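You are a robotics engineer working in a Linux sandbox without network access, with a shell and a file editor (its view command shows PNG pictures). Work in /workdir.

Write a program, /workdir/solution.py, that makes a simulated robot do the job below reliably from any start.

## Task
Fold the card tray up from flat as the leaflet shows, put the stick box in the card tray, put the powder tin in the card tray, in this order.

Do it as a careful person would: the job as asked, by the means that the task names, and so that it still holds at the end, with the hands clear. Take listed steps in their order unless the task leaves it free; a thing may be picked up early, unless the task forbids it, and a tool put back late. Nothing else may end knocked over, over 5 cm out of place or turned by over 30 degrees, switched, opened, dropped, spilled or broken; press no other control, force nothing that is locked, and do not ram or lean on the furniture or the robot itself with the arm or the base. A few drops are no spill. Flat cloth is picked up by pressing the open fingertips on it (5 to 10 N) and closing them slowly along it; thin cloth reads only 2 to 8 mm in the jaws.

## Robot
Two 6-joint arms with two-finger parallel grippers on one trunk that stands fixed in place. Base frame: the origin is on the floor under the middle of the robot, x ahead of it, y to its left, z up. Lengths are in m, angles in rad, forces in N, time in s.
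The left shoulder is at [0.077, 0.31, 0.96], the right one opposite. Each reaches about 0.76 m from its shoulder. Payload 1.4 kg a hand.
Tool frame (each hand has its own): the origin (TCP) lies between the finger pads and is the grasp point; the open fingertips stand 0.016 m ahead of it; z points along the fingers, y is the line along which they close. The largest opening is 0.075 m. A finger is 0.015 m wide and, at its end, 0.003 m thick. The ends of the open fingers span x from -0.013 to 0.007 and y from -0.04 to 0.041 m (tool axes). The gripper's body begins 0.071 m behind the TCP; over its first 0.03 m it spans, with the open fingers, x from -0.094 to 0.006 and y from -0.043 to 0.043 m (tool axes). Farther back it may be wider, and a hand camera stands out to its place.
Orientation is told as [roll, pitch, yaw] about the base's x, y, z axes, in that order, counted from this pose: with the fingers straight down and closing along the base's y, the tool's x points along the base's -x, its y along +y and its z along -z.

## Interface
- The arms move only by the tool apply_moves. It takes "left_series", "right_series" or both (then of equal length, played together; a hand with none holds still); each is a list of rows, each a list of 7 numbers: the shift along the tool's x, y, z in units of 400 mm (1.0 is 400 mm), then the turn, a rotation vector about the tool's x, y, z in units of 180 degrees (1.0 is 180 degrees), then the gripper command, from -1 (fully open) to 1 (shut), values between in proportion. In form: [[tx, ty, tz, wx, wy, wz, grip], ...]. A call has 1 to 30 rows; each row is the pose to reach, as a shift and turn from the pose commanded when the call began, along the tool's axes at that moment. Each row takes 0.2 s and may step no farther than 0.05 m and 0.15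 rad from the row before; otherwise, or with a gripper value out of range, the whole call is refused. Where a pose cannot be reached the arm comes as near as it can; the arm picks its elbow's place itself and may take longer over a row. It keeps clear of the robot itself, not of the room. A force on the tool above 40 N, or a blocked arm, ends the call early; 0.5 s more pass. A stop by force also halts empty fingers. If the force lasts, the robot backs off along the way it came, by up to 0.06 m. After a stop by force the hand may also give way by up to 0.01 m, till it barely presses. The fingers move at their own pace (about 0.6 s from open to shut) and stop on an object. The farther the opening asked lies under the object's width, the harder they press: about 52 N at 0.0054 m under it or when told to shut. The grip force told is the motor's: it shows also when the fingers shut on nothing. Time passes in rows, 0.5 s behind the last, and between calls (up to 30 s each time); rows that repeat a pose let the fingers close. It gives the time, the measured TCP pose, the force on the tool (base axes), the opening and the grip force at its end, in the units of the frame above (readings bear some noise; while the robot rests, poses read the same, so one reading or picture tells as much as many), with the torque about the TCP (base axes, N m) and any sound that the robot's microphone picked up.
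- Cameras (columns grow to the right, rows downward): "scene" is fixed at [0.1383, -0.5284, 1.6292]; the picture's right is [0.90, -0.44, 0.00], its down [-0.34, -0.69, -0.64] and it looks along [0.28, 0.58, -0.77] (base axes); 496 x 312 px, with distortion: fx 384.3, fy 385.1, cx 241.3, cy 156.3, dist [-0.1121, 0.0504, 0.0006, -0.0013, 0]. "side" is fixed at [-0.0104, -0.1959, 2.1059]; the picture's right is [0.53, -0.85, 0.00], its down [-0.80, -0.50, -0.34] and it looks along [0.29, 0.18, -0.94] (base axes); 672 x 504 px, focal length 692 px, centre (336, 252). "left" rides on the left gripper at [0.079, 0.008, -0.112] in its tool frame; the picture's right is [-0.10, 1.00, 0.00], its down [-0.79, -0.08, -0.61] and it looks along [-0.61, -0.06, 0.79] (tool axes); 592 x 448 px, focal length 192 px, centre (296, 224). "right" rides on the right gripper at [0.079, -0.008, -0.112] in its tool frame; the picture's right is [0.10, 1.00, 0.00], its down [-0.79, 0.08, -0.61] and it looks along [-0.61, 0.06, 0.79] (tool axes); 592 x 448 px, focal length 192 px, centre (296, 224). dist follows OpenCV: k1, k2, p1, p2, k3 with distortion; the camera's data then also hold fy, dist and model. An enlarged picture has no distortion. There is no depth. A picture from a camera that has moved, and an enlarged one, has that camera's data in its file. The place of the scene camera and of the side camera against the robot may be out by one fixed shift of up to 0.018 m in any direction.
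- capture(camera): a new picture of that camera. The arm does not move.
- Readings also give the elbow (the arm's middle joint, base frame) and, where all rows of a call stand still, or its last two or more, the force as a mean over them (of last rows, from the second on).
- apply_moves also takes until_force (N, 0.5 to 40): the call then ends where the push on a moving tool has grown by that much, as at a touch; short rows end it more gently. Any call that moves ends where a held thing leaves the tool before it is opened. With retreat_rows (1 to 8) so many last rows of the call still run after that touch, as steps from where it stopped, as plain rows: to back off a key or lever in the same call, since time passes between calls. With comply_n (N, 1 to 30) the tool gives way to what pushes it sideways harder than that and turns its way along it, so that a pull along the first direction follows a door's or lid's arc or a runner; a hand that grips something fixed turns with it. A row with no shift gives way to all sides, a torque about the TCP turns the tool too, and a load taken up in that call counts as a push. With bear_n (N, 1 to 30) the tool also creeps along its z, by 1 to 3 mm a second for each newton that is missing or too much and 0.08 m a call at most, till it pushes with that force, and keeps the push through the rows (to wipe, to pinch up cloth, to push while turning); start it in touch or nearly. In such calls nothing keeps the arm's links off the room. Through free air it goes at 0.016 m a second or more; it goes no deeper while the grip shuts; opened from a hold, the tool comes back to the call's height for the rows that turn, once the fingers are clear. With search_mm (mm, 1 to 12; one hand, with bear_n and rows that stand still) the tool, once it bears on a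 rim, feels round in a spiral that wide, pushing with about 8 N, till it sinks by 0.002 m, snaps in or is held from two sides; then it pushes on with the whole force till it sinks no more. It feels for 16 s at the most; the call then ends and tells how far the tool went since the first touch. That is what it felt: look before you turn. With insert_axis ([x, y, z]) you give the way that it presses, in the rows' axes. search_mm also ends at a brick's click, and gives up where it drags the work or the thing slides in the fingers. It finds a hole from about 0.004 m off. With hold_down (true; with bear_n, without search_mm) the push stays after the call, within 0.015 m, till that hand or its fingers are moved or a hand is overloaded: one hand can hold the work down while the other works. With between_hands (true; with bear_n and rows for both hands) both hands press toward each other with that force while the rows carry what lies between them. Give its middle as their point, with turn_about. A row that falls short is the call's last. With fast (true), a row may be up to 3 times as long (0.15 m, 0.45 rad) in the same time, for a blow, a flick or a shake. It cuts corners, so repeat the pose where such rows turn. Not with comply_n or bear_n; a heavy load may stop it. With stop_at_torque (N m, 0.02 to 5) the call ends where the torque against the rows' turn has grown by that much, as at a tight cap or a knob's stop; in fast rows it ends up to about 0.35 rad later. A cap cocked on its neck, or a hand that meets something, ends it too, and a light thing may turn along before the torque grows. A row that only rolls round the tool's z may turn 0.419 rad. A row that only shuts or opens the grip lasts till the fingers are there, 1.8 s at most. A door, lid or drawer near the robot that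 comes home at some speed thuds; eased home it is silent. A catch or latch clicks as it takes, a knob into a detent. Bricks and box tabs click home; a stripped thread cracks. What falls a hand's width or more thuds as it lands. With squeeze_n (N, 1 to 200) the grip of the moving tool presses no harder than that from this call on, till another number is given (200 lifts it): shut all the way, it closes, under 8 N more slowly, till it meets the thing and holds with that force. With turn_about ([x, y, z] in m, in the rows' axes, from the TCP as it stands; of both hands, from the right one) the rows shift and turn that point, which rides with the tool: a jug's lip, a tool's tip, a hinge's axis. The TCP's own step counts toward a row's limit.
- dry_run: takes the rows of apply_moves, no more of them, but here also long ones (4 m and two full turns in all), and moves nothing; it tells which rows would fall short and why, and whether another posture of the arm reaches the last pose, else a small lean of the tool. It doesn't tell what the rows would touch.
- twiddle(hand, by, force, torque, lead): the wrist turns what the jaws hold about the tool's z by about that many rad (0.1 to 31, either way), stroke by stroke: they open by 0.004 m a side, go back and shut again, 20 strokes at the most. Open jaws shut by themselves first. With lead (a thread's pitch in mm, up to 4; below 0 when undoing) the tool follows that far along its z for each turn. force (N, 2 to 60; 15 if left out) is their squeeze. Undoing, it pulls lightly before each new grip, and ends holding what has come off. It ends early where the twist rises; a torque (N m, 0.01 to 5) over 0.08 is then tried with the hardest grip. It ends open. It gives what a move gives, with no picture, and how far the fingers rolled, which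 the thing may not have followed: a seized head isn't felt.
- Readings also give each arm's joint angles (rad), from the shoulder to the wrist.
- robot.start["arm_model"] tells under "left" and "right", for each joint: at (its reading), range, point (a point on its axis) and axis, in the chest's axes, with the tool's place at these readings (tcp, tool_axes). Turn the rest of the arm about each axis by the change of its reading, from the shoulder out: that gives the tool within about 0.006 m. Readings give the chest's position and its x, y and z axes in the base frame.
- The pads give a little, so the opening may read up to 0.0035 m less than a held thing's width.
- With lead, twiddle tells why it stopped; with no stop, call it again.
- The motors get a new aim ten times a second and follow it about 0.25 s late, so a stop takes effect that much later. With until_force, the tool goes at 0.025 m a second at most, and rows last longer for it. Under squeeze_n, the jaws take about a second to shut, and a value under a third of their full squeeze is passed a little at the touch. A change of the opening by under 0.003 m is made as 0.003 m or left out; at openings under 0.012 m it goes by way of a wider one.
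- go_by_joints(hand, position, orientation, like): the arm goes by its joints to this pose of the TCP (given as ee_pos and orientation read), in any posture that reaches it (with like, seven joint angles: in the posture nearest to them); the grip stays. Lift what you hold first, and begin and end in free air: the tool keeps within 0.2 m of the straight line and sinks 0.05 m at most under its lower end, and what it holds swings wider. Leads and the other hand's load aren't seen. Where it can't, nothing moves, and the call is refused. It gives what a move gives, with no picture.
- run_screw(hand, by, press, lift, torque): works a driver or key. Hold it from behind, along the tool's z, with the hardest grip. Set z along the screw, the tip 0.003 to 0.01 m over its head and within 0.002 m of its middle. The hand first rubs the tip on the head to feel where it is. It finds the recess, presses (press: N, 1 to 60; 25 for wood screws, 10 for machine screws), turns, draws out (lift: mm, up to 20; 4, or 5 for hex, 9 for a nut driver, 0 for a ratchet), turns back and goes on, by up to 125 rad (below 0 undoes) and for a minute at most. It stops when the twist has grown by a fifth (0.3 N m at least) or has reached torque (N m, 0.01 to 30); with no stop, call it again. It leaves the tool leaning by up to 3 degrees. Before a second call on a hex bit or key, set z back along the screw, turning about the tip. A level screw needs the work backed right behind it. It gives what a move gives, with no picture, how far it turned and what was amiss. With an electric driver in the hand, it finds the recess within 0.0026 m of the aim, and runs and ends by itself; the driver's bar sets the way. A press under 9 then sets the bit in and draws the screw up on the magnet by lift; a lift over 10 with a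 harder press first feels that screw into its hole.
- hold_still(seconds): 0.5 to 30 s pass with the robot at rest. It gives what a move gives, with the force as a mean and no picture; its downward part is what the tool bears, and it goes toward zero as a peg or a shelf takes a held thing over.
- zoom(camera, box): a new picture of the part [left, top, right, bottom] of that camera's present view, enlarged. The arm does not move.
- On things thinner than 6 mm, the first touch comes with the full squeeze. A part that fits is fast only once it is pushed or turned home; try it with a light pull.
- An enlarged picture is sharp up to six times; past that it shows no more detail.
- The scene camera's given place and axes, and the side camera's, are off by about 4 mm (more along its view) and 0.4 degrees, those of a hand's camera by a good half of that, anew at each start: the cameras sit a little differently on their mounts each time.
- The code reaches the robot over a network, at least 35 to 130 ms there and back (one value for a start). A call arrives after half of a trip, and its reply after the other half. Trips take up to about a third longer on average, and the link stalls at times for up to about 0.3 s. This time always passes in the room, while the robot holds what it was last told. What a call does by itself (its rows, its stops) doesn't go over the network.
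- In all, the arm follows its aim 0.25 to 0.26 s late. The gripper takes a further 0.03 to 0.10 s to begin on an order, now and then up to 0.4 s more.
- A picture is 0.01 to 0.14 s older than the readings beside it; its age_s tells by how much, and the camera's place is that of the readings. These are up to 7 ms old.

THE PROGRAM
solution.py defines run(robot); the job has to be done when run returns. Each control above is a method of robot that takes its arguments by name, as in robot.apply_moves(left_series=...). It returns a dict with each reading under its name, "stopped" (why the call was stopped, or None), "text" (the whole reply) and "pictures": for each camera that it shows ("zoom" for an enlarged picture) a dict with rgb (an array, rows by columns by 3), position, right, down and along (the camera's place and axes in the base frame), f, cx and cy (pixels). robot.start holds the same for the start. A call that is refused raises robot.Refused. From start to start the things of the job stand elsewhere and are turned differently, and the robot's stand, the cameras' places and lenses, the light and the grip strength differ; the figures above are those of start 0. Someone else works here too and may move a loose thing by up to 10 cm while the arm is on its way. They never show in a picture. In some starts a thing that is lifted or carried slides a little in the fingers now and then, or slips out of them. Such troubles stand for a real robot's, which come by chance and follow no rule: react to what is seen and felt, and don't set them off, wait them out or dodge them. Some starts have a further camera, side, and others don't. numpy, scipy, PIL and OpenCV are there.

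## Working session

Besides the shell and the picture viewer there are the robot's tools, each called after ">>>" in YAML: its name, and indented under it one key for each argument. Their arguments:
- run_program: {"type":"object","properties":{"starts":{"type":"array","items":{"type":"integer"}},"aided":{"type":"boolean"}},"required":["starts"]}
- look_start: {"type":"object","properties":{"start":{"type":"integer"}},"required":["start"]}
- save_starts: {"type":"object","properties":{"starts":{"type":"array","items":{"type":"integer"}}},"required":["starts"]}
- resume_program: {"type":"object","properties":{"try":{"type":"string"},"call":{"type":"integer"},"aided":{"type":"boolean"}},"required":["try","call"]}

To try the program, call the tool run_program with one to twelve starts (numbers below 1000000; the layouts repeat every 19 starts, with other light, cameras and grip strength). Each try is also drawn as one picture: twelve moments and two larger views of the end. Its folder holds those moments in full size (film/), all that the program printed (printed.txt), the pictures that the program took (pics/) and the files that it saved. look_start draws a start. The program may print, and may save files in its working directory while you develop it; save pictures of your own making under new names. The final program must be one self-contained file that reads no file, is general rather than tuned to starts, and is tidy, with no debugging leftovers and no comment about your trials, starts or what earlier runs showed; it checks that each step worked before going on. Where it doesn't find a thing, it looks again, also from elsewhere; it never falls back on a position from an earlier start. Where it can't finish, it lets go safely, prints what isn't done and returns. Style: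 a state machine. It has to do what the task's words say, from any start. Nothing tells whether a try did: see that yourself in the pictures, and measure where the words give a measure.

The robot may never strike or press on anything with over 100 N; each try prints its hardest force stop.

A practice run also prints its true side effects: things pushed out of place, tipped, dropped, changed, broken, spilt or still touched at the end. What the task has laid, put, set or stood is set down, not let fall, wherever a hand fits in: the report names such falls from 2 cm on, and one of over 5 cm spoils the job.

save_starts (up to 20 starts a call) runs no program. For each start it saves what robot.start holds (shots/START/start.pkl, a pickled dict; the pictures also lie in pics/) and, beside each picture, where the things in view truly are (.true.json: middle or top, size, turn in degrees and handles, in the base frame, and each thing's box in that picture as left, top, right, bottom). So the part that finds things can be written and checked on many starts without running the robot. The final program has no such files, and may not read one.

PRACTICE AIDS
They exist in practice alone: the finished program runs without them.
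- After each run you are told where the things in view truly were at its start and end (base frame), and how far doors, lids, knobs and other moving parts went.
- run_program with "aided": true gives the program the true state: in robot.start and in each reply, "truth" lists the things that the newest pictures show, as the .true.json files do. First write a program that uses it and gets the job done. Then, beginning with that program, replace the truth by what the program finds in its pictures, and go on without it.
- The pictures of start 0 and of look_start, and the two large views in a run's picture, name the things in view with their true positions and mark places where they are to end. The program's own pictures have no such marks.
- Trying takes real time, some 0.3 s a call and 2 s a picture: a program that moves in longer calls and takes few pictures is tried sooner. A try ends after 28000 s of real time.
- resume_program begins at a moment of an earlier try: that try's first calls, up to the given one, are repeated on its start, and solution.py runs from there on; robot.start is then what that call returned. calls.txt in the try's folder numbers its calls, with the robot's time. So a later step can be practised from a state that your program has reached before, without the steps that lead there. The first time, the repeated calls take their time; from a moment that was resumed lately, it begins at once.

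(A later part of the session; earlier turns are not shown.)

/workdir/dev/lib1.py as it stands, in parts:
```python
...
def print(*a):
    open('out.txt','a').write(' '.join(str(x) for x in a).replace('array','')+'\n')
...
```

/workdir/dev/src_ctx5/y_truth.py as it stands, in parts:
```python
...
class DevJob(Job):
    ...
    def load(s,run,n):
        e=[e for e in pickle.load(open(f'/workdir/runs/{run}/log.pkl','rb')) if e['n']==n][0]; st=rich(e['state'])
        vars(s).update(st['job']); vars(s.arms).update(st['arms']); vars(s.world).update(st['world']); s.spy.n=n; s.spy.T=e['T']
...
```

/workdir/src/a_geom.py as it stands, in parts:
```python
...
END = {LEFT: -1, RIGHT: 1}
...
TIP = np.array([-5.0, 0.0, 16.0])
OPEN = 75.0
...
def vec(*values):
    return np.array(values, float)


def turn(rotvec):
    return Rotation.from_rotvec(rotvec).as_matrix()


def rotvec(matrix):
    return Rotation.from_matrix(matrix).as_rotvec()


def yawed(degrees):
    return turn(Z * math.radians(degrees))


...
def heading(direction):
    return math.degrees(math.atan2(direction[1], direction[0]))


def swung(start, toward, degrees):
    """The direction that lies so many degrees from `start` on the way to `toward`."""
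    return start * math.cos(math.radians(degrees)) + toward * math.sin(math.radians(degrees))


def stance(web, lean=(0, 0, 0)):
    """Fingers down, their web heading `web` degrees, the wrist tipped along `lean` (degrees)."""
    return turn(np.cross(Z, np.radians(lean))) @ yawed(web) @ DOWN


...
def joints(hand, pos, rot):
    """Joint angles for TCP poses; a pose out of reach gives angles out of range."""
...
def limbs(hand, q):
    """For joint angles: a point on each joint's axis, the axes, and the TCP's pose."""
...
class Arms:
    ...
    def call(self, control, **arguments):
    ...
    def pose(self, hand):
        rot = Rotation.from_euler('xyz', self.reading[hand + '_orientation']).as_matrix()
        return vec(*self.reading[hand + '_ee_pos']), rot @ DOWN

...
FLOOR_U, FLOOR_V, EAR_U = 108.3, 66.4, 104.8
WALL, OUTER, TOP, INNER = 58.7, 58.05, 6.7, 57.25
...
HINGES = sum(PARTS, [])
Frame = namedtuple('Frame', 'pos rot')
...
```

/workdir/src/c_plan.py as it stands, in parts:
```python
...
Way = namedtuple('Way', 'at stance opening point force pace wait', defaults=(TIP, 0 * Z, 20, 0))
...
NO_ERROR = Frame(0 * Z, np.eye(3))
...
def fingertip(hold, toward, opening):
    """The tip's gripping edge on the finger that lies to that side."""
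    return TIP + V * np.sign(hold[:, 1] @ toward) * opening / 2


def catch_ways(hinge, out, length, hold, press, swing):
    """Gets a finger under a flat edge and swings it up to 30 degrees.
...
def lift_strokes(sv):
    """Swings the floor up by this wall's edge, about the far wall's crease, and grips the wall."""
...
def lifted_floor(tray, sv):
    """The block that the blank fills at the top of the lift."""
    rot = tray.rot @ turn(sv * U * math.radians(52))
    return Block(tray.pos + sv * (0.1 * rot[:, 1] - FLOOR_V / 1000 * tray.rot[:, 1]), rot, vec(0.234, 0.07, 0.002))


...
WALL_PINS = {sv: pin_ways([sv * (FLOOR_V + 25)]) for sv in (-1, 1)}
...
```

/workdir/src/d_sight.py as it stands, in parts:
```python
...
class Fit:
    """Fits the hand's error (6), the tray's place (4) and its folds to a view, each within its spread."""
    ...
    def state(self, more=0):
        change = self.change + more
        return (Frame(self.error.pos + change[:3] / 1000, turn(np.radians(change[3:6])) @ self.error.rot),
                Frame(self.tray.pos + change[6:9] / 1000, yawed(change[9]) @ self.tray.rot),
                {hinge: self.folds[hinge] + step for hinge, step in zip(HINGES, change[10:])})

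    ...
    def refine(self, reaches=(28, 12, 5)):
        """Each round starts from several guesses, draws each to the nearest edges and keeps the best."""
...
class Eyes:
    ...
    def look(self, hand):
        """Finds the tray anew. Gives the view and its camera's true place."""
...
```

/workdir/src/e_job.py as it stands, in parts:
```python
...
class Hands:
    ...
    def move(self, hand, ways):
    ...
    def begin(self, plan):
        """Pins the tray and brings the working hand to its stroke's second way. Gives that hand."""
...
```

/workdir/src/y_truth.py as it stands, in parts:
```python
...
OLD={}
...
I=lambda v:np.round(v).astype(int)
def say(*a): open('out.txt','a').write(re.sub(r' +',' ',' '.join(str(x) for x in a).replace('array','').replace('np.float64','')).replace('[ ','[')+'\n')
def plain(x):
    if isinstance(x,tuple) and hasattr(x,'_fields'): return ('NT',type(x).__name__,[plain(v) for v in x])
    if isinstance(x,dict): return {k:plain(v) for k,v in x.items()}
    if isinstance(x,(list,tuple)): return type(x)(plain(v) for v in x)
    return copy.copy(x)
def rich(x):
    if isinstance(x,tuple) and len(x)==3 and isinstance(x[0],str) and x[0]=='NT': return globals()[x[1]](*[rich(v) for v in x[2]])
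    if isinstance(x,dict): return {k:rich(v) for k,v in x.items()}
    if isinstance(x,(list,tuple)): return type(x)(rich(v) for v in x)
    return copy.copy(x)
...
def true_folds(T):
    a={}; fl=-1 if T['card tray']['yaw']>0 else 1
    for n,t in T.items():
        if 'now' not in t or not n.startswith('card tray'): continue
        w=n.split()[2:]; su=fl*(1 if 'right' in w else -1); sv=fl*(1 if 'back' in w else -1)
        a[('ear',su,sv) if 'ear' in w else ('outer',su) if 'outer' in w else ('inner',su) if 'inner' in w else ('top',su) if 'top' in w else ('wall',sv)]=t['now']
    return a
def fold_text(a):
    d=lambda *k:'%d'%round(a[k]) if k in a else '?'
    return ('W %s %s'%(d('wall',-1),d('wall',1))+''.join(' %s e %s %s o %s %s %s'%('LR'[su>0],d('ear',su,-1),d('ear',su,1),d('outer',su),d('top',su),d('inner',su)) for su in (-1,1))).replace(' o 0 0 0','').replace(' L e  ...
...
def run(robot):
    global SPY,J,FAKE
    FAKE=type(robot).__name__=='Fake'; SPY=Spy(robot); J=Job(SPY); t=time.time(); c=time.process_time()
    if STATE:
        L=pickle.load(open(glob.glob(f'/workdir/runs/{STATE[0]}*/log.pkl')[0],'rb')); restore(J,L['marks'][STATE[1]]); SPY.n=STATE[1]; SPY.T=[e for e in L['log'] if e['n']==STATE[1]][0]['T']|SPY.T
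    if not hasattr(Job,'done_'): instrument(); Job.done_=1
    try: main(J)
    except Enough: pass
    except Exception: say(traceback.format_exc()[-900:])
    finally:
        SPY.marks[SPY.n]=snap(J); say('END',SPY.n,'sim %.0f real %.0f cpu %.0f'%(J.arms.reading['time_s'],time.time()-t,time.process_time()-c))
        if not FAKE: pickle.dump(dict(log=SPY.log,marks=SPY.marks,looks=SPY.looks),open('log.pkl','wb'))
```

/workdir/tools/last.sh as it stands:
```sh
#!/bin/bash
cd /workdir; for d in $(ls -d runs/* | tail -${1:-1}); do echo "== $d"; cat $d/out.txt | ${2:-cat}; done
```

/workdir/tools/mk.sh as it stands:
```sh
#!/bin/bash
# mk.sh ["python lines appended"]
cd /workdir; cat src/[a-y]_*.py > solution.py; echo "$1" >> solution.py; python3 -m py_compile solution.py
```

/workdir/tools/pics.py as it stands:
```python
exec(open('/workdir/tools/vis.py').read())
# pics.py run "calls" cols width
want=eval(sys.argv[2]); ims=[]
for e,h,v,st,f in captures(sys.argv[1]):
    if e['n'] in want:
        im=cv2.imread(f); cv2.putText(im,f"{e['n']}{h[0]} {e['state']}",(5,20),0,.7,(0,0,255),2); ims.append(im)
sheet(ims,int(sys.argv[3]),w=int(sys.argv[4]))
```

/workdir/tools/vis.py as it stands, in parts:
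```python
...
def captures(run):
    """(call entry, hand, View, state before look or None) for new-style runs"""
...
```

```bash
cd /workdir
cat > tools/camerr.py <<'E'
exec(open('/workdir/tools/vis.py').read())
from multiprocessing import Pool
cv2.setNumThreads(1)
def one(name):
    out=[]; L=pickle.load(open(glob.glob(f'/workdir/runs/{name}')[0]+'/log.pkl','rb'))['log']; last={}; cur=None
    for e in L:
        if 'left_ee_pos' in e['r']: cur=e['r']
        last[e['n']]=cur
    for e,h,v,s,f in list(captures(name))[:48]:
        T=e['T']; r=last[e['n']]
        if s is None or T['card tray']['tilt']>1: continue
        v=v(); tray=Frame(*OLD['tray_truth'](T)); folds=dict.fromkeys(HINGES,0.)|true_folds(T)
        try: fit=max((Fit(v,err,tray,folds,vec(9,9,9,3,3,3,.1,.1,.1,.3,*[.3]*12)).refine() for err in (NO_ERROR,s['eyes']['error'][h])),key=lambda f:f.score)
        except Trouble: continue
        out.append(plain(dict(n=e['n'],h=h,state=e['state'],err=fit.state()[0],found=fit.found.mean(),doubt=fit.doubt[:6],pose=(vec(*r[h+'_ee_pos']),OLD['from_rpy'](r[h+'_orientation'])),force=r[h+'_force'],moment=r[h+'_moment'],bel=s['eyes']['error'][h])))
    pickle.dump(out,open(f'/workdir/runs/{name}/camerr.pkl','wb'))
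Pool(2).map(one,sys.argv[1:],1)
E
export OMP_NUM_THREADS=1; time python3 tools/camerr.py 064_start0 064_start14 064_start8 064_start5 062_start4 064_start1
python3 - <<'E'
exec(open('/workdir/tools/vis.py').read())
for x in rich(pickle.load(open('/workdir/runs/064_start14/camerr.pkl','rb'))):
    if x['h']=='right': print(x['n'],I(np.degrees(joints('right',*x['pose']))),I(x['err'].pos*1000),np.degrees(rotvec(x['err'].rot)).round(1),'%.2f'%x['found'])
E
```

```text
4 [ 27   3  98  80   1 -27] [ 0 -5  1] [-1.7  1.5  1.1] 0.94
8 [ 18   7  93  69  -4 -18] [-3 -2  1] [-1.5  1.9  1.4] 0.99
13 [ 13  69  39  66  29 -96] [-2 -1 -4] [-1.2  1.4  1.2] 0.95
34 [-14  -1 115  67   0 -16] [-1  5 -1] [1.  1.3 1.5] 0.93
36 [-14  -1 115  67   0 -16] [0 3 2] [1.5 1.9 1.5] 0.98
38 [-14  -1 115  67   0 -16] [-2  4  3] [1.2 1.9 1.3] 0.98
47 [ 24  35 102  22  35 -32] [ 1 -9 -6] [-1.9  1.   0.9] 0.82
67 [ 31  24 116  13  14 -66] [  2 -10  -7] [-2.6  1.4  0.8] 0.93
95 [ 42  -7 150   6  -4  49] [  3 -13  -6] [-3.4  1.1  1. ] 0.94
97 [ 45  -4 149   5  -5  46] [  4 -14  -6] [-3.5  1.2  1.2] 0.96
99 [ 45  13 155 -17  -5  45] [  3 -15  -5] [-3.7  1.   1.4] 0.90
105 [-13  -1 115  66  -1 -17] [2 4 3] [1.  2.2 1.8] 0.85
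122 [13 63 45 74 31 48] [ 0 -9  0] [-1.   0.9  0.7] 0.83
124 [14 62 48 71 31 47] [-1 -9 -1] [-1.3  1.1  0.9] 0.81
126 [14 65 55 60 31 47] [  0 -10  -1] [-1.3  1.4  0.9] 0.74
132 [-13  -1 115  66   0 -17] [1 3 2] [1.1 1.9 1.7] 0.80
146 [  5  29 103  44  24  -7] [-1 -4  1] [-0.6  1.6  1. ] 0.81
148 [  5  38 108  30  25  -6] [-1 -5  1] [-0.6  1.8  1. ] 0.80
157 [-13  -1 115  66   0 -17] [0 4 5] [1.  2.3 1.2] 0.75
160 [ 20  33  93  54  -2 -20] [ 0 -7  2] [-1.6  2.5  0.9] 0.65
162 [ 21  34  93  53   0 -20] [-1 -8  1] [-1.6  2.2  0.8] 0.87
164 [ 22  40  98  41   0 -21] [-1 -9  2] [-1.7  1.8  0.7] 0.80
177 [-14  -1 115  66  -1 -16] [0 3 4] [1.  2.5 1.2] 0.81
192 [29 67 32 81 12 61] [-4 -7 -5] [-2.   1.2  1.3] 0.81
203 [-14   0 114  66   0 -17] [-1  3  3] [1.5 2.3 1.5] 0.79
205 [34 37 85 58  0 57] [  1 -16   7] [1.5 1.  0.4] 0.47
real	0m43.505s
user	1m19.803s
sys	0m0.531s
```

```bash
cd /workdir && cat > tools/errmodel.py <<'E'
exec(open('/workdir/tools/vis.py').read())
def skew(v): return np.cross(np.eye(3),v)
def blocks(h,x):
    p,R=x['pose']; q=joints(h,p,R); P,A,_,_=limbs(h,q); tip=p+R@TIP/1000; k=1000*math.pi/180
    J=np.vstack([np.cross(A,tip-P).T*k,A.T]); about=lambda c,M:np.vstack([np.cross(M.T,tip-c).T*k,M])
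    com=p+R@vec(-.035,0,-.11); tau=(np.cross(A,com-P)@(-Z*7)); cam=p+R@vec(.079,0,-.112)
    F=vec(*x['force']); M=vec(*x['moment']); tl=np.cross(A,p-P)@F+A@M
    return dict(const=np.eye(6)*vec(5,5,5,2,2,2),tool=np.hstack([about(cam,R)*.3,np.vstack([R,0*R])*1]),joint=J*vec(.4,.4,.4,1.5,1.5,1.5),
      wrist=about(P[4],R)*2,lin=np.hstack([about(P[4],np.eye(3))*d*8 for d in p-vec(.35,-.15*END[h],.85)]),
      ecc=np.hstack([J*f(q)*vec(.4,.4,.4,1.5,1.5,1.5) for f in (np.sin,np.cos)]),grav=J*tau*vec(.1,.1,.1,1,1,1),play=J*np.tanh(tau/.05)*.4,load=J*tl*vec(.1,.1,.1,.5,.5,.5),
      rtip=about(tip,R)*2, ahead=about(tip,yawed(math.degrees(q[0])))*3)
D=[(f[14:26],h,[x for x in rich(pickle.load(open(f,'rb'))) if x['h']==h and x['found']>.7]) for f in sorted(glob.glob('/workdir/runs/*/camerr.pkl')) for h in HANDS]
W=vec(1,1,1,3.5,3.5,3.5)
for m in sys.argv[1:]:
    res=[]
    for n,h,X in D:
        A=np.array([np.hstack([blocks(h,x)[k] for k in m.split('+')]) for x in X]); y=np.array([np.r_[x['err'].pos*1000,np.degrees(rotvec(x['err'].rot))] for x in X]); q=np.array([joints(h,*x['pose']) for x in X])
        for i in range(len(X)):
            o=abs(q-q[i]).max(1)>.35
            a=(A[o]*W[:,None]).reshape(-1,A.shape[2]); c=np.linalg.solve(a.T@a+2*np.eye(a.shape[1]),a.T@(y[o]*W).ravel()); res.append(y[i]-A[i]@c)
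    print(f'{m:30s}',np.sqrt(np.mean(np.square(res),0)).round(2))
if len(sys.argv)<2:
  for n,h,X in D:
    y=np.array([np.degrees(rotvec(x['err'].rot)) for x in X]); q=np.array([joints(h,*x['pose']) for x in X]); print(n,h[0],y.mean(0).round(1),y.std(0).round(1),'per rad q1',np.polyfit(q[:,0],y,1)[0].round(1))
E
python3 tools/errmodel.py; python3 tools/errmodel.py const joint+tool const+joint+tool const+lin+tool const+joint+ecc+tool const+joint+grav+tool const+joint+play+tool const+joint+load+tool const+joint+ahead+tool const+joint+lin+tool const+joint+rtip+tool
```

```text
062_start4/c l [ 0.3 -1.1 -1.4] [0.3 0.7 0.3] per rad q1 [ 0.3  0.7 -0.3]
062_start4/c r [ 2.1 -0.4  3.5] [1.  1.2 0.6] per rad q1 [-1.7  2.2  0.3]
064_start0/c l [-0.4 -1.3  1.7] [0.5 0.6 0.3] per rad q1 [ 0.9 -0.  -0.3]
064_start0/c r [ 2.5  3.  -3.4] [1.  1.3 0.4] per rad q1 [-3.1  3.3  0.5]
064_start1/c l [ 0.3 -2.8  2.3] [0.8 0.2 0.1] per rad q1 [ 2.2 -0.2 -0.3]
064_start1/c r [ 2.2 -2.1 -0.6] [0.6 0.8 0.2] per rad q1 [ 1.4  1.8 -0.3]
064_start14/ l [1.2 1.6 0.7] [1.1 0.6 0.3] per rad q1 [-2.5  0.8 -0.4]
064_start14/ r [-0.8  1.6  1.2] [1.6 0.5 0.3] per rad q1 [-4.6 -0.9 -0.4]
064_start5/c l [0.4 0.6 0.1] [0.5 0.5 0.2] per rad q1 [-1.7  0.5 -0.4]
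064_start5/c r [-1.3  1.2 -0.9] [0.7 0.7 0.2] per rad q1 [-1.6 -1.2 -0.5]
064_start8/c l [-0.2 -0.2 -2.6] [0.7 0.6 0.3] per rad q1 [-2.  -0.8 -0.1]
064_start8/c r [ 2.5 -3.8 -0.9] [1.2 0.9 0.4] per rad q1 [3.8 2.6 0.2]
const                          [2.82 4.87 2.78 1.16 0.93 0.37]
joint+tool                     [3.73 3.6  2.59 0.56 0.72 0.3 ]
const+joint+tool               [1.92 1.93 1.63 0.45 0.6  0.3 ]
const+lin+tool                 [2.25 2.86 2.52 0.77 0.81 0.38]
const+joint+ecc+tool           [1.91 1.8  1.47 0.43 0.58 0.32]
const+joint+grav+tool          [1.89 1.81 1.57 0.42 0.58 0.29]
const+joint+play+tool          [1.92 1.79 1.61 0.43 0.57 0.29]
const+joint+load+tool          [2.   1.93 1.69 0.45 0.59 0.3 ]
const+joint+ahead+tool         [2.   1.96 1.63 0.49 0.71 0.3 ]
const+joint+lin+tool           [2.02 1.97 1.64 0.43 0.62 0.32]
const+joint+rtip+tool          [1.91 1.92 1.62 0.54 0.7  0.3 ]
```

```bash
cd /workdir && python3 - <<'E'
s=open('tools/errmodel.py').read()
s=s.replace("rtip=about","t=np.eye(6)[:,:3],r=np.eye(6)[:,3:],big=J[:,:3],sm=J[:,3:],scale=J*q,tt=np.vstack([R,0*R]),rtip=about")
s=s.replace("blocks(h,x)[k] for k","blocks(h,x)[k.split('*')[0]]*float((k+'*1').split('*')[1]) for k")
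open('tools/errmodel.py','w').write(s)
E
python3 tools/errmodel.py 't*5+big*.4+sm*2' 't*15+big*.4+sm*2' 't*5+big*1.5+sm*2' 't*15+big*1.5+sm*2'  't*8+big*1+sm*2+r*1' 't*8+big*1+sm*2+rtip*.3' 'tt*8+big*1+sm*2' 't*8+big*1+sm*2+tt*5' 't*8+big*1+sm*2+scale*.5' 't*8+big*1+sm*2+play+tool+scale*.5+ecc*.3'
```

```text
t*5+big*.4+sm*2                [2.32 2.39 1.77 0.52 0.58 0.28]
t*15+big*.4+sm*2               [2.34 2.41 1.76 0.53 0.58 0.28]
t*5+big*1.5+sm*2               [2.42 2.34 1.84 0.53 0.58 0.28]
t*15+big*1.5+sm*2              [2.44 2.4  1.83 0.53 0.58 0.28]
t*8+big*1+sm*2+r*1             [2.12 2.17 1.68 0.41 0.6  0.29]
t*8+big*1+sm*2+rtip*.3         [2.3  2.27 1.8  0.5  0.63 0.28]
tt*8+big*1+sm*2                [4.97 4.19 2.77 0.58 0.61 0.29]
t*8+big*1+sm*2+tt*5            [2.13 1.89 1.64 0.54 0.55 0.28]
t*8+big*1+sm*2+scale*.5        [2.19 2.07 1.55 0.53 0.55 0.31]
t*8+big*1+sm*2+play+tool+scale*.5+ecc*.3 [1.88 1.85 1.49 0.51 0.53 0.28]
```

```bash
cd /workdir && python3 tools/pics.py 064_start5 "[41,57,70,76,97,120,134,135,136,137,145,158]" 3 520
```

```text
(no output)
```

View /tmp/m.png

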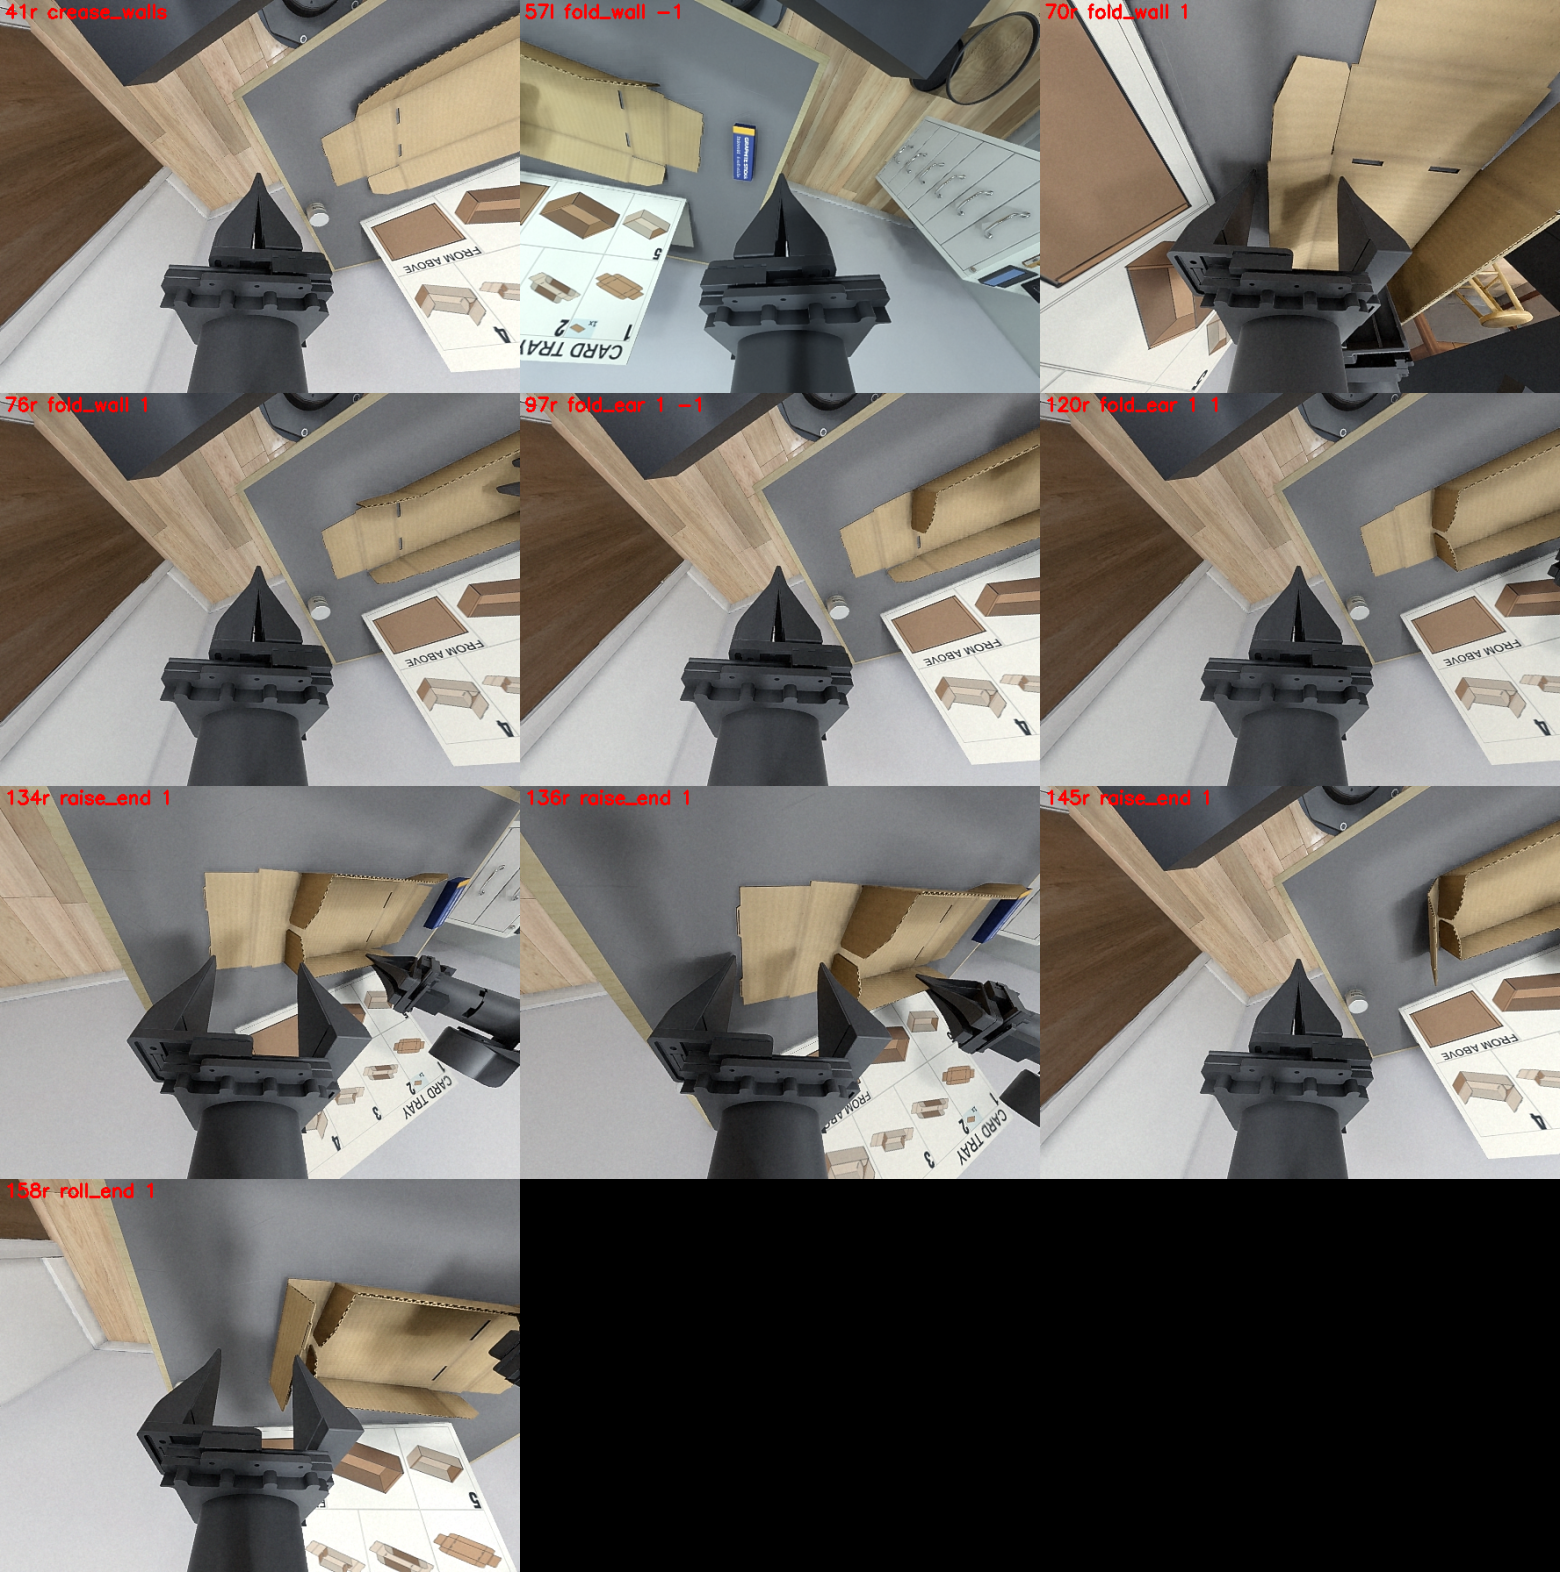

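```bash
cd /workdir
tools/mk.sh "STATE=('064_start1/',8); MAX_TROUBLE=1; SLOW='crease'"; sed -i 's#runs/{STATE\[0\]}\*/log.pkl#runs/{STATE[0]}/log.pkl#' src/y_truth.py solution.py; python3 tools/pics.py 064_start12 "range(9,42)" 4 400
```

```text
(no output)
```

>>> resume_program:
  try: "064_start1"
  call: 8
  aided: true

```text
start 1: the program ran to its end; ended at 74 s after 33 calls; force stops 0; side effects: card tray back is still touched; picture: runs/065_start1/film.png
truly, at the start (base frame, m): card tray middle [0.328, 0.004, 0.75], turned -53.0 degrees; stick box middle [0.454, 0.35, 0.76], turned -176.0 degrees; card tray inside top [0.331, 0.007, 0.752], turned -53.0 degrees; powder tin middle [0.493, -0.265, 0.771], turned -172.0 degrees; card tray right front ear middle [0.332, -0.16, 0.75], turned to 0.0 degrees (shut 90.0, open 0.0); card tray front wall middle [0.251, -0.053, 0.75], turned to 0.0 degrees (shut 90.0, open 0.0); card tray right outer wall middle [0.41, -0.106, 0.75], turned to 0.0 degrees (shut 90.0, open 0.0); card tray right wall top middle [0.429, -0.132, 0.75], turned to 0.0 degrees (shut 90.0, open 0.0); card tray right inner wall middle [0.448, -0.158, 0.75], turned to 0.0 degrees (shut 90.0, open 0.0); card tray right back ear middle [0.484, -0.048, 0.75], turned to 0.0 degrees (shut 90.0, open 0.0); card tray back wall middle [0.405, 0.061, 0.75], turned to 0.0 degrees (shut 90.0, open 0.0); card tray left front ear middle [0.172, 0.056, 0.75], turned to 0.0 degrees (shut 90.0, open 0.0); card tray left outer wall middle [0.246, 0.115, 0.75], turned to 0.0 degrees (shut 90.0, open 0.0); card tray left wall top middle [0.227, 0.141, 0.75], turned to 0.0 degrees (shut 90.0, open 0.0); leaflet middle [0.624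, -0.028, 0.881], turned -88.0 degrees; card tray left back ear middle [0.323, 0.169, 0.75], turned to 0.0 degrees (shut 90.0, open 0.0)
truly, at the end (base frame, m): card tray middle [0.329, 0.004, 0.75], turned -53.0 degrees; stick box middle [0.454, 0.35, 0.76], turned -176.0 degrees; card tray inside top [0.332, 0.007, 0.752], turned -53.0 degrees; powder tin middle [0.493, -0.265, 0.771], turned -172.0 degrees; card tray back wall middle [0.405, 0.062, 0.75], turned to -0.0 degrees (shut 90.0, open 0.0); card tray left back ear middle [0.323, 0.168, 0.75], turned to 0.1 degrees (shut 90.0, open 0.0); card tray right back ear middle [0.485, -0.046, 0.75], turned to 0.0 degrees (shut 90.0, open 0.0); card tray right outer wall middle [0.412, -0.106, 0.75], turned to 0.0 degrees (shut 90.0, open 0.0); card tray left outer wall middle [0.246, 0.114, 0.75], turned to 0.0 degrees (shut 90.0, open 0.0); card tray right wall top middle [0.431, -0.131, 0.75], turned to -0.0 degrees (shut 90.0, open 0.0); card tray right front ear middle [0.335, -0.16, 0.75], turned to 0.0 degrees (shut 90.0, open 0.0); card tray front wall middle [0.253, -0.054, 0.75], turned to 0.2 degrees (shut 90.0, open 0.0); card tray right inner wall middle [0.45, -0.157, 0.75], turned to -0.0 degrees (shut 90.0, open 0.0); card tray left wall top middle [0.226, 0.14, 0.75], turned to -0.0 degrees (shut 90.0, open 0.0); card tray left inner wall middle [0.207, 0.165, 0.75], turned to -0.0 degrees (shut 90.0, open 0.0); card tray left front ear middle [0.172, 0.055, 0.751], turned to 0.4 degrees (shut 90.0, open 0.0)
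truly, parts that move: card tray right front ear turns from 90 (shut) to 0 (open) degrees: 0 at the start, 0 to 0 on the way, 0 at the end; card tray front wall turns from 90 (shut) to 0 (open) degrees: 0 at the start, 0 to 3.8 on the way, 0.2 at the end; card tray right outer wall turns from 90 (shut) to 0 (open) degrees: 0 at the start, 0 to 1.8 on the way, 0 at the end; card tray right wall top turns from 90 (shut) to 0 (open) degrees: 0 at the start, 0 to 0 on the way, -0 at the end; card tray right inner wall turns from 90 (shut) to 0 (open) degrees: 0 at the start, 0 to 0 on the way, -0 at the end; card tray right back ear turns from 90 (shut) to 0 (open) degrees: 0 at the start, 0 to 0 on the way, 0 at the end; card tray back wall turns from 90 (shut) to 0 (open) degrees: 0 at the start, 0 to 11.7 on the way, -0 at the end; card tray left front ear turns from 90 (shut) to 0 (open) degrees: 0 at the start, 0 to 0.5 on the way, 0.4 at the end
```

```bash
cd /workdir && tools/last.sh 1 | sed 's/ @\[.*\] [0-9]*//; s/ [LR] e [-0-9 o]*//g'; python3 - <<'E'
exec(open('/workdir/tools/vis.py').read())
for e in pickle.load(open('/workdir/runs/064_start12/log.pkl','rb'))['log'][17:34]:
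    r=e['r']
    if 'left_ee_pos' in r:
        T=e['T']; c,R=OLD['tray_truth'](T); print(e['n'],e['name'][:4],I(vec(*r['left_ee_pos'])*1000),I(r['left_force']),r['left_grip_width'],fold_text(true_folds(T))[:9],I(c*1000),round(heading(R[:,1])),T['card tray']['tilt'])
E
```

```text
== runs/065_start1
 20 r [75 -131 -2] [0 -4 3] F [-1 -5 6] w75 W 0 0
 21 r [75 -131 -2] [0 -4 3] F [0 -3 9] w75 W 0 0
 22 r [75 -125 -2] [-1 -6 3] F [-1 -12 9] w75 W 0 0
 23 r [75 -125 3] [0 5 0] F [-1 -5 -3] w75 W 0 0
 24 r [75 -124 20] [1 5 -1] F [-1 -7 -2] w75 W 1 5tilt 5
 25 r [75 -119 46] [1 4 -2] F [0 -7 -3] w75 W 4 12tilt 12
 27 r [75 -103 90] [-4 60 5] F [-1 0 -2] w75 W 0 0
 28 r [75 -119 46] [-6 63 7] F [1 2 2] w75 W 0 0
 29 r [75 -123 27] [-1 3 -2] F [0 -2 1] w75 W 0 0
 30 r [75 -135 16] [0 -2 -1] F [0 2 0] w75 W 0 0
 31 r [75 -135 5] [0 -3 -2] F [0 0 2] w75 W 0 0
 32 r [75 -125 5] [-2 56 7] F [-1 0 0] w75 W 0 0
 33 r [75 -122 33] [-3 60 9] F [0 0 -3] w75 W 0 0
 34 r [75 -114 65] [-3 56 7] F [0 -1 -2] w75 W 0 0
 35 r [75 -99 96] [0 36 3] F [0 -1 -3] w75 W 0 0
 36 r [75 -77 124] [1 26 3] F [0 -7 -3] w75 W 0 0
 37 r [75 -49 140] [3 12 0] F [0 -6 -1] w75 W 0 0
 38 r [75 -44 124] [3 13 1] F [0 0 2] w75 W 0 0
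 39 r [75 -42 124] [1 13 2] F [0 6 0] w30 W 0 0
 41 r [75 -16 124] [2 7 1] F [1 -5 -1] w0 W 0 0
8 crease_walls room 20 r [75 -135]180[0 -5] pin [0 91]60[-12 7] TROUBLE 41 the edge slipped off the finger | W 0 0
END 41 sim 74 real 56 cpu 2
19 appl [324 232 774] [0 1 3] 0.075 W 0 0 [294 113 746] 35 0
21 appl [313 225 783] [ 7  6 -4] 0.075 W 5 1 L e [294 113 751] 35 5
22 appl [297 215 851] [ 5  5 -2] 0.075 W 24 6 L  [289 110 774] 35 25
23 hold [297 215 851] [ 5  5 -1] 0.075 W 24 6 L  [289 110 774] 35 25
24 appl [305 222 814] [ 5  5 -2] 0.075 W 17 2 L  [291 112 766] 35 17
25 appl [277 198 889] [8 6 5] 0.0018 W 32 60 L [285 107 782] 35 33
26 hold [277 198 889] [7 4 4] 0.0018 W 32 60 L [285 107 782] 35 33
27 appl [277 198 889] [4 5 3] 0.0018 W 32 60 L [285 107 782] 35 33
28 appl [266 183 887] [3 1 2] 0.0018 W 25 56 L [265  84 786] 34 30
29 appl [266 183 887] [2 1 1] 0.0018 W 25 56 L [264  83 786] 34 30
30 go_b [266 183 887] [3 2 3] 0.0018 W 25 56 L [264  83 786] 34 30
31 appl [309 220 800] [ 3  4 14] 0.0053 W 18 45 L [268  98 746] 33 0
33 appl [327 198 788] [ 1 -1 -1] 0.0 W 18 28 [233  75 745] 28 0
34 appl [327 198 788] [-1  1 -1] 0.0 W 18 28 [233  75 745] 28 0
```

```bash
cd /workdir && cat > dev/x1.py <<'E'
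STATE=('064_start1',8)
def main(j):
    W,H,A=j.world,j.hands,j.arms; sv=-1; out=sv*V
    plan=W.plan(lift_strokes(sv),WALL_PINS[-sv],[lifted_floor(W.tray,sv)]); h=H.begin(plan); ims=[]
    def shot():
        p=A.call('zoom',camera=h,box=[212,160,292,220] if fingertip(hold,out,OPEN)[1]<0 else [305,160,385,220])['pictures']['zoom']['rgb']; ims.append(cv2.resize(p,(400,300)))
    def ang(): f=true_folds(SPY.T); return '%.0f/%.0f'%(f['wall',1],f['wall',-1])
    for k,(lean,side,down,test) in enumerate([(5,0,5,'up'),(5,0,5,'R'),(5,0,14,'R'),(-6,0,5,'R'),(15,0,5,'R'),(5,12,5,'R'),(5,-12,5,'R'),(5,0,5,'wait')]):
        hold=turn(V*END[h]*math.radians(side))@stance(90+90*END[h],lean*out); hinge=vec(75,FLOOR_V,0); L=2*FLOOR_V+WALL
        ways=catch_ways(hinge,out,L,hold,7,28); ways[3:5]=[w._replace(force=w.force*(1,1,0)-down*Z) for w in ways[3:5]]
        carry=lambda a,push,wait=0:Way(hinge+swung(out,Z,a)*L,hold,OPEN,ways[0].point,swung(out,Z,a+90)-push*swung(out,Z,a),5,wait)
        H.move(h,[ways[1]._replace(at=ways[1].at+20*Z)]+ways[1:5]); o=[]
        if k==0: shot()
        H.move(h,ways[5:7])
        if test=='up':
            for a in (10,14,17,20,23,26):
                H.move(h,[carry(a,7)]); o.append(ang())
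                if a<20: shot()
                if o[-1].lstrip('-')[0]=='0': break
        else:
            for R in ((7,6,5,4,3.3,2.7,2.2,1.7,1.2) if test=='R' else [5]*8):
                H.move(h,[carry(10,R,5*(test=='wait'))]); o.append(f'{R}:{ang()}')
                if true_folds(SPY.T)['wall',1]<2: break
        say(lean,side,down,test,*o)
    cv2.imwrite('z.png',np.hstack(ims)[...,::-1])
E
tools/mk.sh "$(cat dev/x1.py)"
```

```text
(no output)
```

>>> resume_program:
  try: "064_start1"
  call: 8
  aided: true

```text
start 1: the program ran to its end; ended at 180 s after 78 calls; force stops 0; side effects: card tray front is still touched; card tray back is still touched; picture: runs/066_start1/film.png
truly, at the start (base frame, m): card tray middle [0.328, 0.004, 0.75], turned -53.0 degrees; stick box middle [0.454, 0.35, 0.76], turned -176.0 degrees; card tray inside top [0.331, 0.007, 0.752], turned -53.0 degrees; powder tin middle [0.493, -0.265, 0.771], turned -172.0 degrees; card tray right front ear middle [0.332, -0.16, 0.75], turned to 0.0 degrees (shut 90.0, open 0.0); card tray front wall middle [0.251, -0.053, 0.75], turned to 0.0 degrees (shut 90.0, open 0.0); card tray right outer wall middle [0.41, -0.106, 0.75], turned to 0.0 degrees (shut 90.0, open 0.0); card tray right wall top middle [0.429, -0.132, 0.75], turned to 0.0 degrees (shut 90.0, open 0.0); card tray right inner wall middle [0.448, -0.158, 0.75], turned to 0.0 degrees (shut 90.0, open 0.0); card tray right back ear middle [0.484, -0.048, 0.75], turned to 0.0 degrees (shut 90.0, open 0.0); card tray back wall middle [0.405, 0.061, 0.75], turned to 0.0 degrees (shut 90.0, open 0.0); card tray left front ear middle [0.172, 0.056, 0.75], turned to 0.0 degrees (shut 90.0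, open 0.0); card tray left outer wall middle [0.246, 0.115, 0.75], turned to 0.0 degrees (shut 90.0, open 0.0); card tray left wall top middle [0.227, 0.141, 0.75], turned to 0.0 degrees (shut 90.0, open 0.0); leaflet middle [0.624, -0.028, 0.881], turned -88.0 degrees; card tray left back ear middle [0.323, 0.169, 0.75], turned to 0.0 degrees (shut 90.0, open 0.0)
truly, at the end (base frame, m): card tray middle [0.333, 0.005, 0.761], turned -52.0 degrees; stick box middle [0.454, 0.35, 0.76], turned -176.0 degrees; card tray inside top [0.336, 0.008, 0.762], turned -52.0 degrees; powder tin middle [0.493, -0.265, 0.771], turned -172.0 degrees; card tray back wall middle [0.407, 0.064, 0.75], turned to 9.2 degrees (shut 90.0, open 0.0); card tray right front ear middle [0.344, -0.158, 0.777], turned to 0.1 degrees (shut 90.0, open 0.0); card tray front wall middle [0.259, -0.054, 0.777], turned to 2.6 degrees (shut 90.0, open 0.0); card tray right outer wall middle [0.418, -0.103, 0.762], turned to 1.5 degrees (shut 90.0, open 0.0); card tray left back ear middle [0.322, 0.169, 0.75], turned to 0.1 degrees (shut 90.0, open 0.0); card tray right wall top middle [0.438, -0.128, 0.763], turned to -0.1 degrees (shut 90.0, open 0.0); card tray right back ear middle [0.49, -0.042, 0.75], turned to 0.1 degrees (shut 90.0, open 0.0); card tray left outer wall middle [0.247, 0.113, 0.762], turned to 1.5 degrees (shut 90.0, open 0.0); card tray right inner wall middle [0.458, -0.153, 0.763], turned to -0.0 degrees (shut 90.0, open 0.0); card tray left wall top middle [0.227, 0.138, 0.763], turned to -0.1 degrees (shut 90.0, open 0.0); card tray left front ear middle [0.176, 0.053, 0.777], turned to -0.1 degrees (shut 90.0, open 0.0); card tray left inner wall middle [0.208, 0.163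, 0.763], turned to -0.0 degrees (shut 90.0, open 0.0)
truly, parts that move: card tray right front ear turns from 90 (shut) to 0 (open) degrees: 0 at the start, -0.1 to 0.2 on the way, 0.1 at the end; card tray front wall turns from 90 (shut) to 0 (open) degrees: 0 at the start, -0.3 to 4.7 on the way, 2.6 at the end; card tray right outer wall turns from 90 (shut) to 0 (open) degrees: 0 at the start, 0 to 1.8 on the way, 1.5 at the end; card tray right wall top turns from 90 (shut) to 0 (open) degrees: 0 at the start, -0.1 to 0 on the way, -0.1 at the end; card tray right inner wall turns from 90 (shut) to 0 (open) degrees: 0 at the start, 0 to 0 on the way, -0 at the end; card tray right back ear turns from 90 (shut) to 0 (open) degrees: 0 at the start, 0 to 0.1 on the way, 0.1 at the end; card tray back wall turns from 90 (shut) to 0 (open) degrees: 0 at the start, 0 to 13.6 on the way, 9.2 at the end; card tray left front ear turns from 90 (shut) to 0 (open) degrees: 0 at the start, -10.2 to 0.1 on the way, -0.1 at the end
```

```bash
cd /workdir && tools/last.sh 1; cp runs/066_start1/z.png /tmp/m.png
```

```text
== runs/066_start1
5 0 5 up 8/2 12/4 14/5 0/0
5 0 5 R 7:8/2 6:9/3 5:9/3 4:10/3 3.3:10/3 2.7:10/3 2.2:9/3 1.7:0/1
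5 0 14 R 7:8/2 6:9/2 5:9/3 4:9/3 3.3:9/3 2.7:9/3 2.2:9/3 1.7:9/3 1.2:9/3
-6 0 5 R 7:-0/1
15 0 5 R 7:0/-0
5 12 5 R 7:0/-0
5 -12 5 R 7:8/2 6:9/3 5:9/3 4:9/3 3.3:9/3 2.7:8/3 2.2:0/1
5 0 5 wait 5:9/3 5:9/3 5:9/3 5:9/3 5:9/3 5:9/3 5:9/3 5:9/3
END 86 sim 180 real 189 cpu 2
```

View /tmp/m.png

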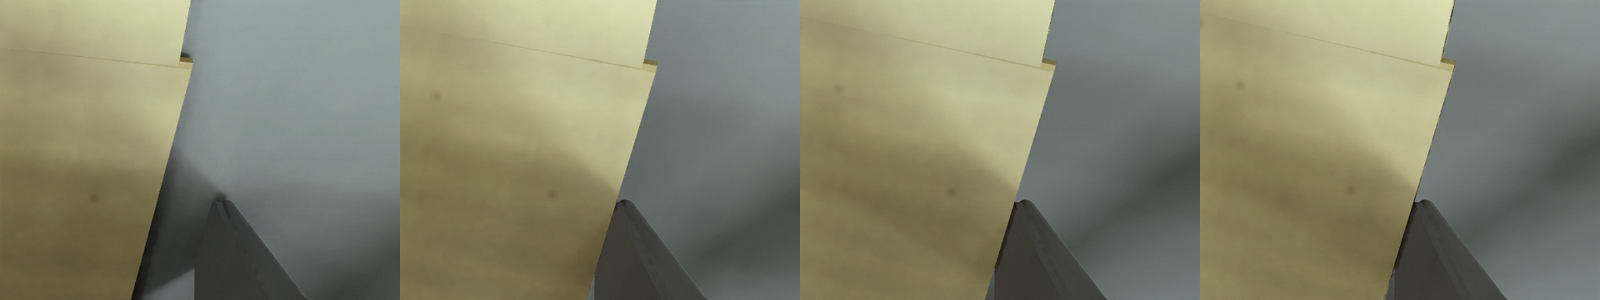

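```bash
cd /workdir; cat > dev/x1.py <<'E'
STATE=('064_start1',8)
def main(j):
    W,H,A=j.world,j.hands,j.arms; sv=-1; out=sv*V
    plan=W.plan(lift_strokes(sv),WALL_PINS[-sv],[lifted_floor(W.tray,sv)]); h=H.begin(plan); L=2*FLOOR_V+WALL; hinge=vec(75,FLOOR_V,0)
    def tip():
        p,R=A.pose(h); dp,E=j.eyes.error[h]; c,Rt=W.tray; return Rt.T@((p+dp-c)*1000+R@TIP+E@R@(point-TIP))
    def edge(): f=true_folds(SPY.T); a,b=np.radians([f['wall',1],f['wall',-1]]); return 132.8*math.sin(a)+58.7*math.sin(a+b)
    for k,(lean,side,yaw,seq) in enumerate([(5,0,0,'old'),(5,0,0,'dbl'),(5,0,0,'light'),(5,0,0,'drop'),(15,0,0,'light'),(-6,0,0,'light'),(5,12,0,'light'),(5,-12,0,'light'),(5,0,8,'light'),(5,0,-8,'light'),(5,12,8,'light'),(5,12,-8,'light'),(5,0,0,'old')]):
        hold=yawed(yaw)@turn(V*END[h]*math.radians(side))@stance(90+90*END[h],lean*out); point=fingertip(hold,out,OPEN)
        b=lambda ahead,up,push=0,down=0,pace=20:Way(hinge+out*(L+ahead)+Z*up,hold,OPEN,point,-Z*down-out*push,pace)
        c=lambda a,pace,push=6:Way(hinge+swung(out,Z,a)*L,hold,OPEN,point,swung(out,Z,a+90)-push*swung(out,Z,a),pace)
        H.move(h,[b(10,35),b(10,12)]); j.eyes.look(h)
        S=dict(old=[[b(6,-2,pace=2),b(6,-2,0,5)],[b(0,-2,7,5,2)],[c(.8,.6,7)]],
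          dbl=[[b(6,-2,pace=2),b(6,-2,0,5)],[b(0,-2,7,5,2)],[b(0,0,7,0,.3)],[b(0,-2,5,12)],[b(0,-2,7,5,2),c(.8,1)]],
          light=[[b(6,-2,pace=2),b(6,-2,0,2)],[b(0,-2,9,1,1)],[b(0,0,9,0,.5)],[b(0,-2,5,12)],[b(0,-2,7,5,2),c(.8,1)]],
          drop=[[b(-8,12),b(-8,0,pace=2),b(-8,0,0,9)],[b(2,-2,-7,9,1)],[b(0,-2,7,9)],[c(.8,.6)]])[seq]; o=[]
        for ws in S: H.move(h,ws); t=tip(); o.append(f"({t[1]+125:.0f} {t[2]:.1f} F{I(W.tray.rot.T@A.reading[h+'_force'])[1:]})")
        for a in (4,9): H.move(h,[c(a,4)]); o.append('d%.1f'%(edge()-tip()[2]))
        say(lean,side,yaw,seq,*o); H.move(h,[c(3,5,0)])
E
tools/mk.sh "$(cat dev/x1.py)"
```

```text
(no output)
```

>>> resume_program:
  try: "064_start1"
  call: 8
  aided: true

```text
start 1: the program ran to its end; ended at 250 s after 136 calls; force stops 0; side effects: card tray back is still touched; picture: runs/067_start1/film.png
truly, at the start (base frame, m): card tray middle [0.328, 0.004, 0.75], turned -53.0 degrees; stick box middle [0.454, 0.35, 0.76], turned -176.0 degrees; card tray inside top [0.331, 0.007, 0.752], turned -53.0 degrees; powder tin middle [0.493, -0.265, 0.771], turned -172.0 degrees; card tray right front ear middle [0.332, -0.16, 0.75], turned to 0.0 degrees (shut 90.0, open 0.0); card tray front wall middle [0.251, -0.053, 0.75], turned to 0.0 degrees (shut 90.0, open 0.0); card tray right outer wall middle [0.41, -0.106, 0.75], turned to 0.0 degrees (shut 90.0, open 0.0); card tray right wall top middle [0.429, -0.132, 0.75], turned to 0.0 degrees (shut 90.0, open 0.0); card tray right inner wall middle [0.448, -0.158, 0.75], turned to 0.0 degrees (shut 90.0, open 0.0); card tray right back ear middle [0.484, -0.048, 0.75], turned to 0.0 degrees (shut 90.0, open 0.0);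 card tray back wall middle [0.405, 0.061, 0.75], turned to 0.0 degrees (shut 90.0, open 0.0); card tray left front ear middle [0.172, 0.056, 0.75], turned to 0.0 degrees (shut 90.0, open 0.0); card tray left outer wall middle [0.246, 0.115, 0.75], turned to 0.0 degrees (shut 90.0, open 0.0); card tray left wall top middle [0.227, 0.141, 0.75], turned to 0.0 degrees (shut 90.0, open 0.0); leaflet middle [0.624, -0.028, 0.881], turned -88.0 degrees; card tray left back ear middle [0.323, 0.169, 0.75], turned to 0.0 degrees (shut 90.0, open 0.0)
truly, at the end (base frame, m): card tray middle [0.332, 0.004, 0.75], turned -52.0 degrees; stick box middle [0.454, 0.35, 0.76], turned -176.0 degrees; card tray inside top [0.335, 0.006, 0.752], turned -52.0 degrees; powder tin middle [0.493, -0.265, 0.771], turned -172.0 degrees; card tray back wall middle [0.407, 0.063, 0.75], turned to -0.0 degrees (shut 90.0, open 0.0); card tray right front ear middle [0.342, -0.16, 0.751], turned to 0.1 degrees (shut 90.0, open 0.0); card tray front wall middle [0.257, -0.056, 0.751], turned to 1.2 degrees (shut 90.0, open 0.0); card tray right outer wall middle [0.417, -0.104, 0.751], turned to 0.7 degrees (shut 90.0, open 0.0); card tray right wall top middle [0.437, -0.129, 0.751], turned to -0.0 degrees (shut 90.0, open 0.0); card tray left back ear middle [0.322, 0.168, 0.75], turned to 0.1 degrees (shut 90.0, open 0.0); card tray right back ear middle [0.489, -0.043, 0.75], turned to 0.1 degrees (shut 90.0, open 0.0); card tray right inner wall middle [0.457, -0.154, 0.752], turned to -0.0 degrees (shut 90.0, open 0.0); card tray left outer wall middle [0.246, 0.112, 0.751], turned to 0.7 degrees (shut 90.0, open 0.0); card tray left wall top middle [0.226, 0.137, 0.751], turned to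 -0.0 degrees (shut 90.0, open 0.0); card tray left front ear middle [0.174, 0.051, 0.751], turned to 0.1 degrees (shut 90.0, open 0.0); card tray left inner wall middle [0.207, 0.162, 0.752], turned to -0.0 degrees (shut 90.0, open 0.0)
truly, parts that move: card tray right front ear turns from 90 (shut) to 0 (open) degrees: 0 at the start, 0 to 0.1 on the way, 0.1 at the end; card tray front wall turns from 90 (shut) to 0 (open) degrees: 0 at the start, -0.1 to 2.2 on the way, 1.2 at the end; card tray right outer wall turns from 90 (shut) to 0 (open) degrees: 0 at the start, 0 to 1.3 on the way, 0.7 at the end; card tray right wall top turns from 90 (shut) to 0 (open) degrees: 0 at the start, 0 to 0 on the way, -0 at the end; card tray right inner wall turns from 90 (shut) to 0 (open) degrees: 0 at the start, 0 to 0 on the way, -0 at the end; card tray right back ear turns from 90 (shut) to 0 (open) degrees: 0 at the start, 0 to 0.1 on the way, 0.1 at the end; card tray back wall turns from 90 (shut) to 0 (open) degrees: 0 at the start, 0 to 8.2 on the way, -0 at the end; card tray left front ear turns from 90 (shut) to 0 (open) degrees: 0 at the start, 0 to 0.1 on the way, 0.1 at the end
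```

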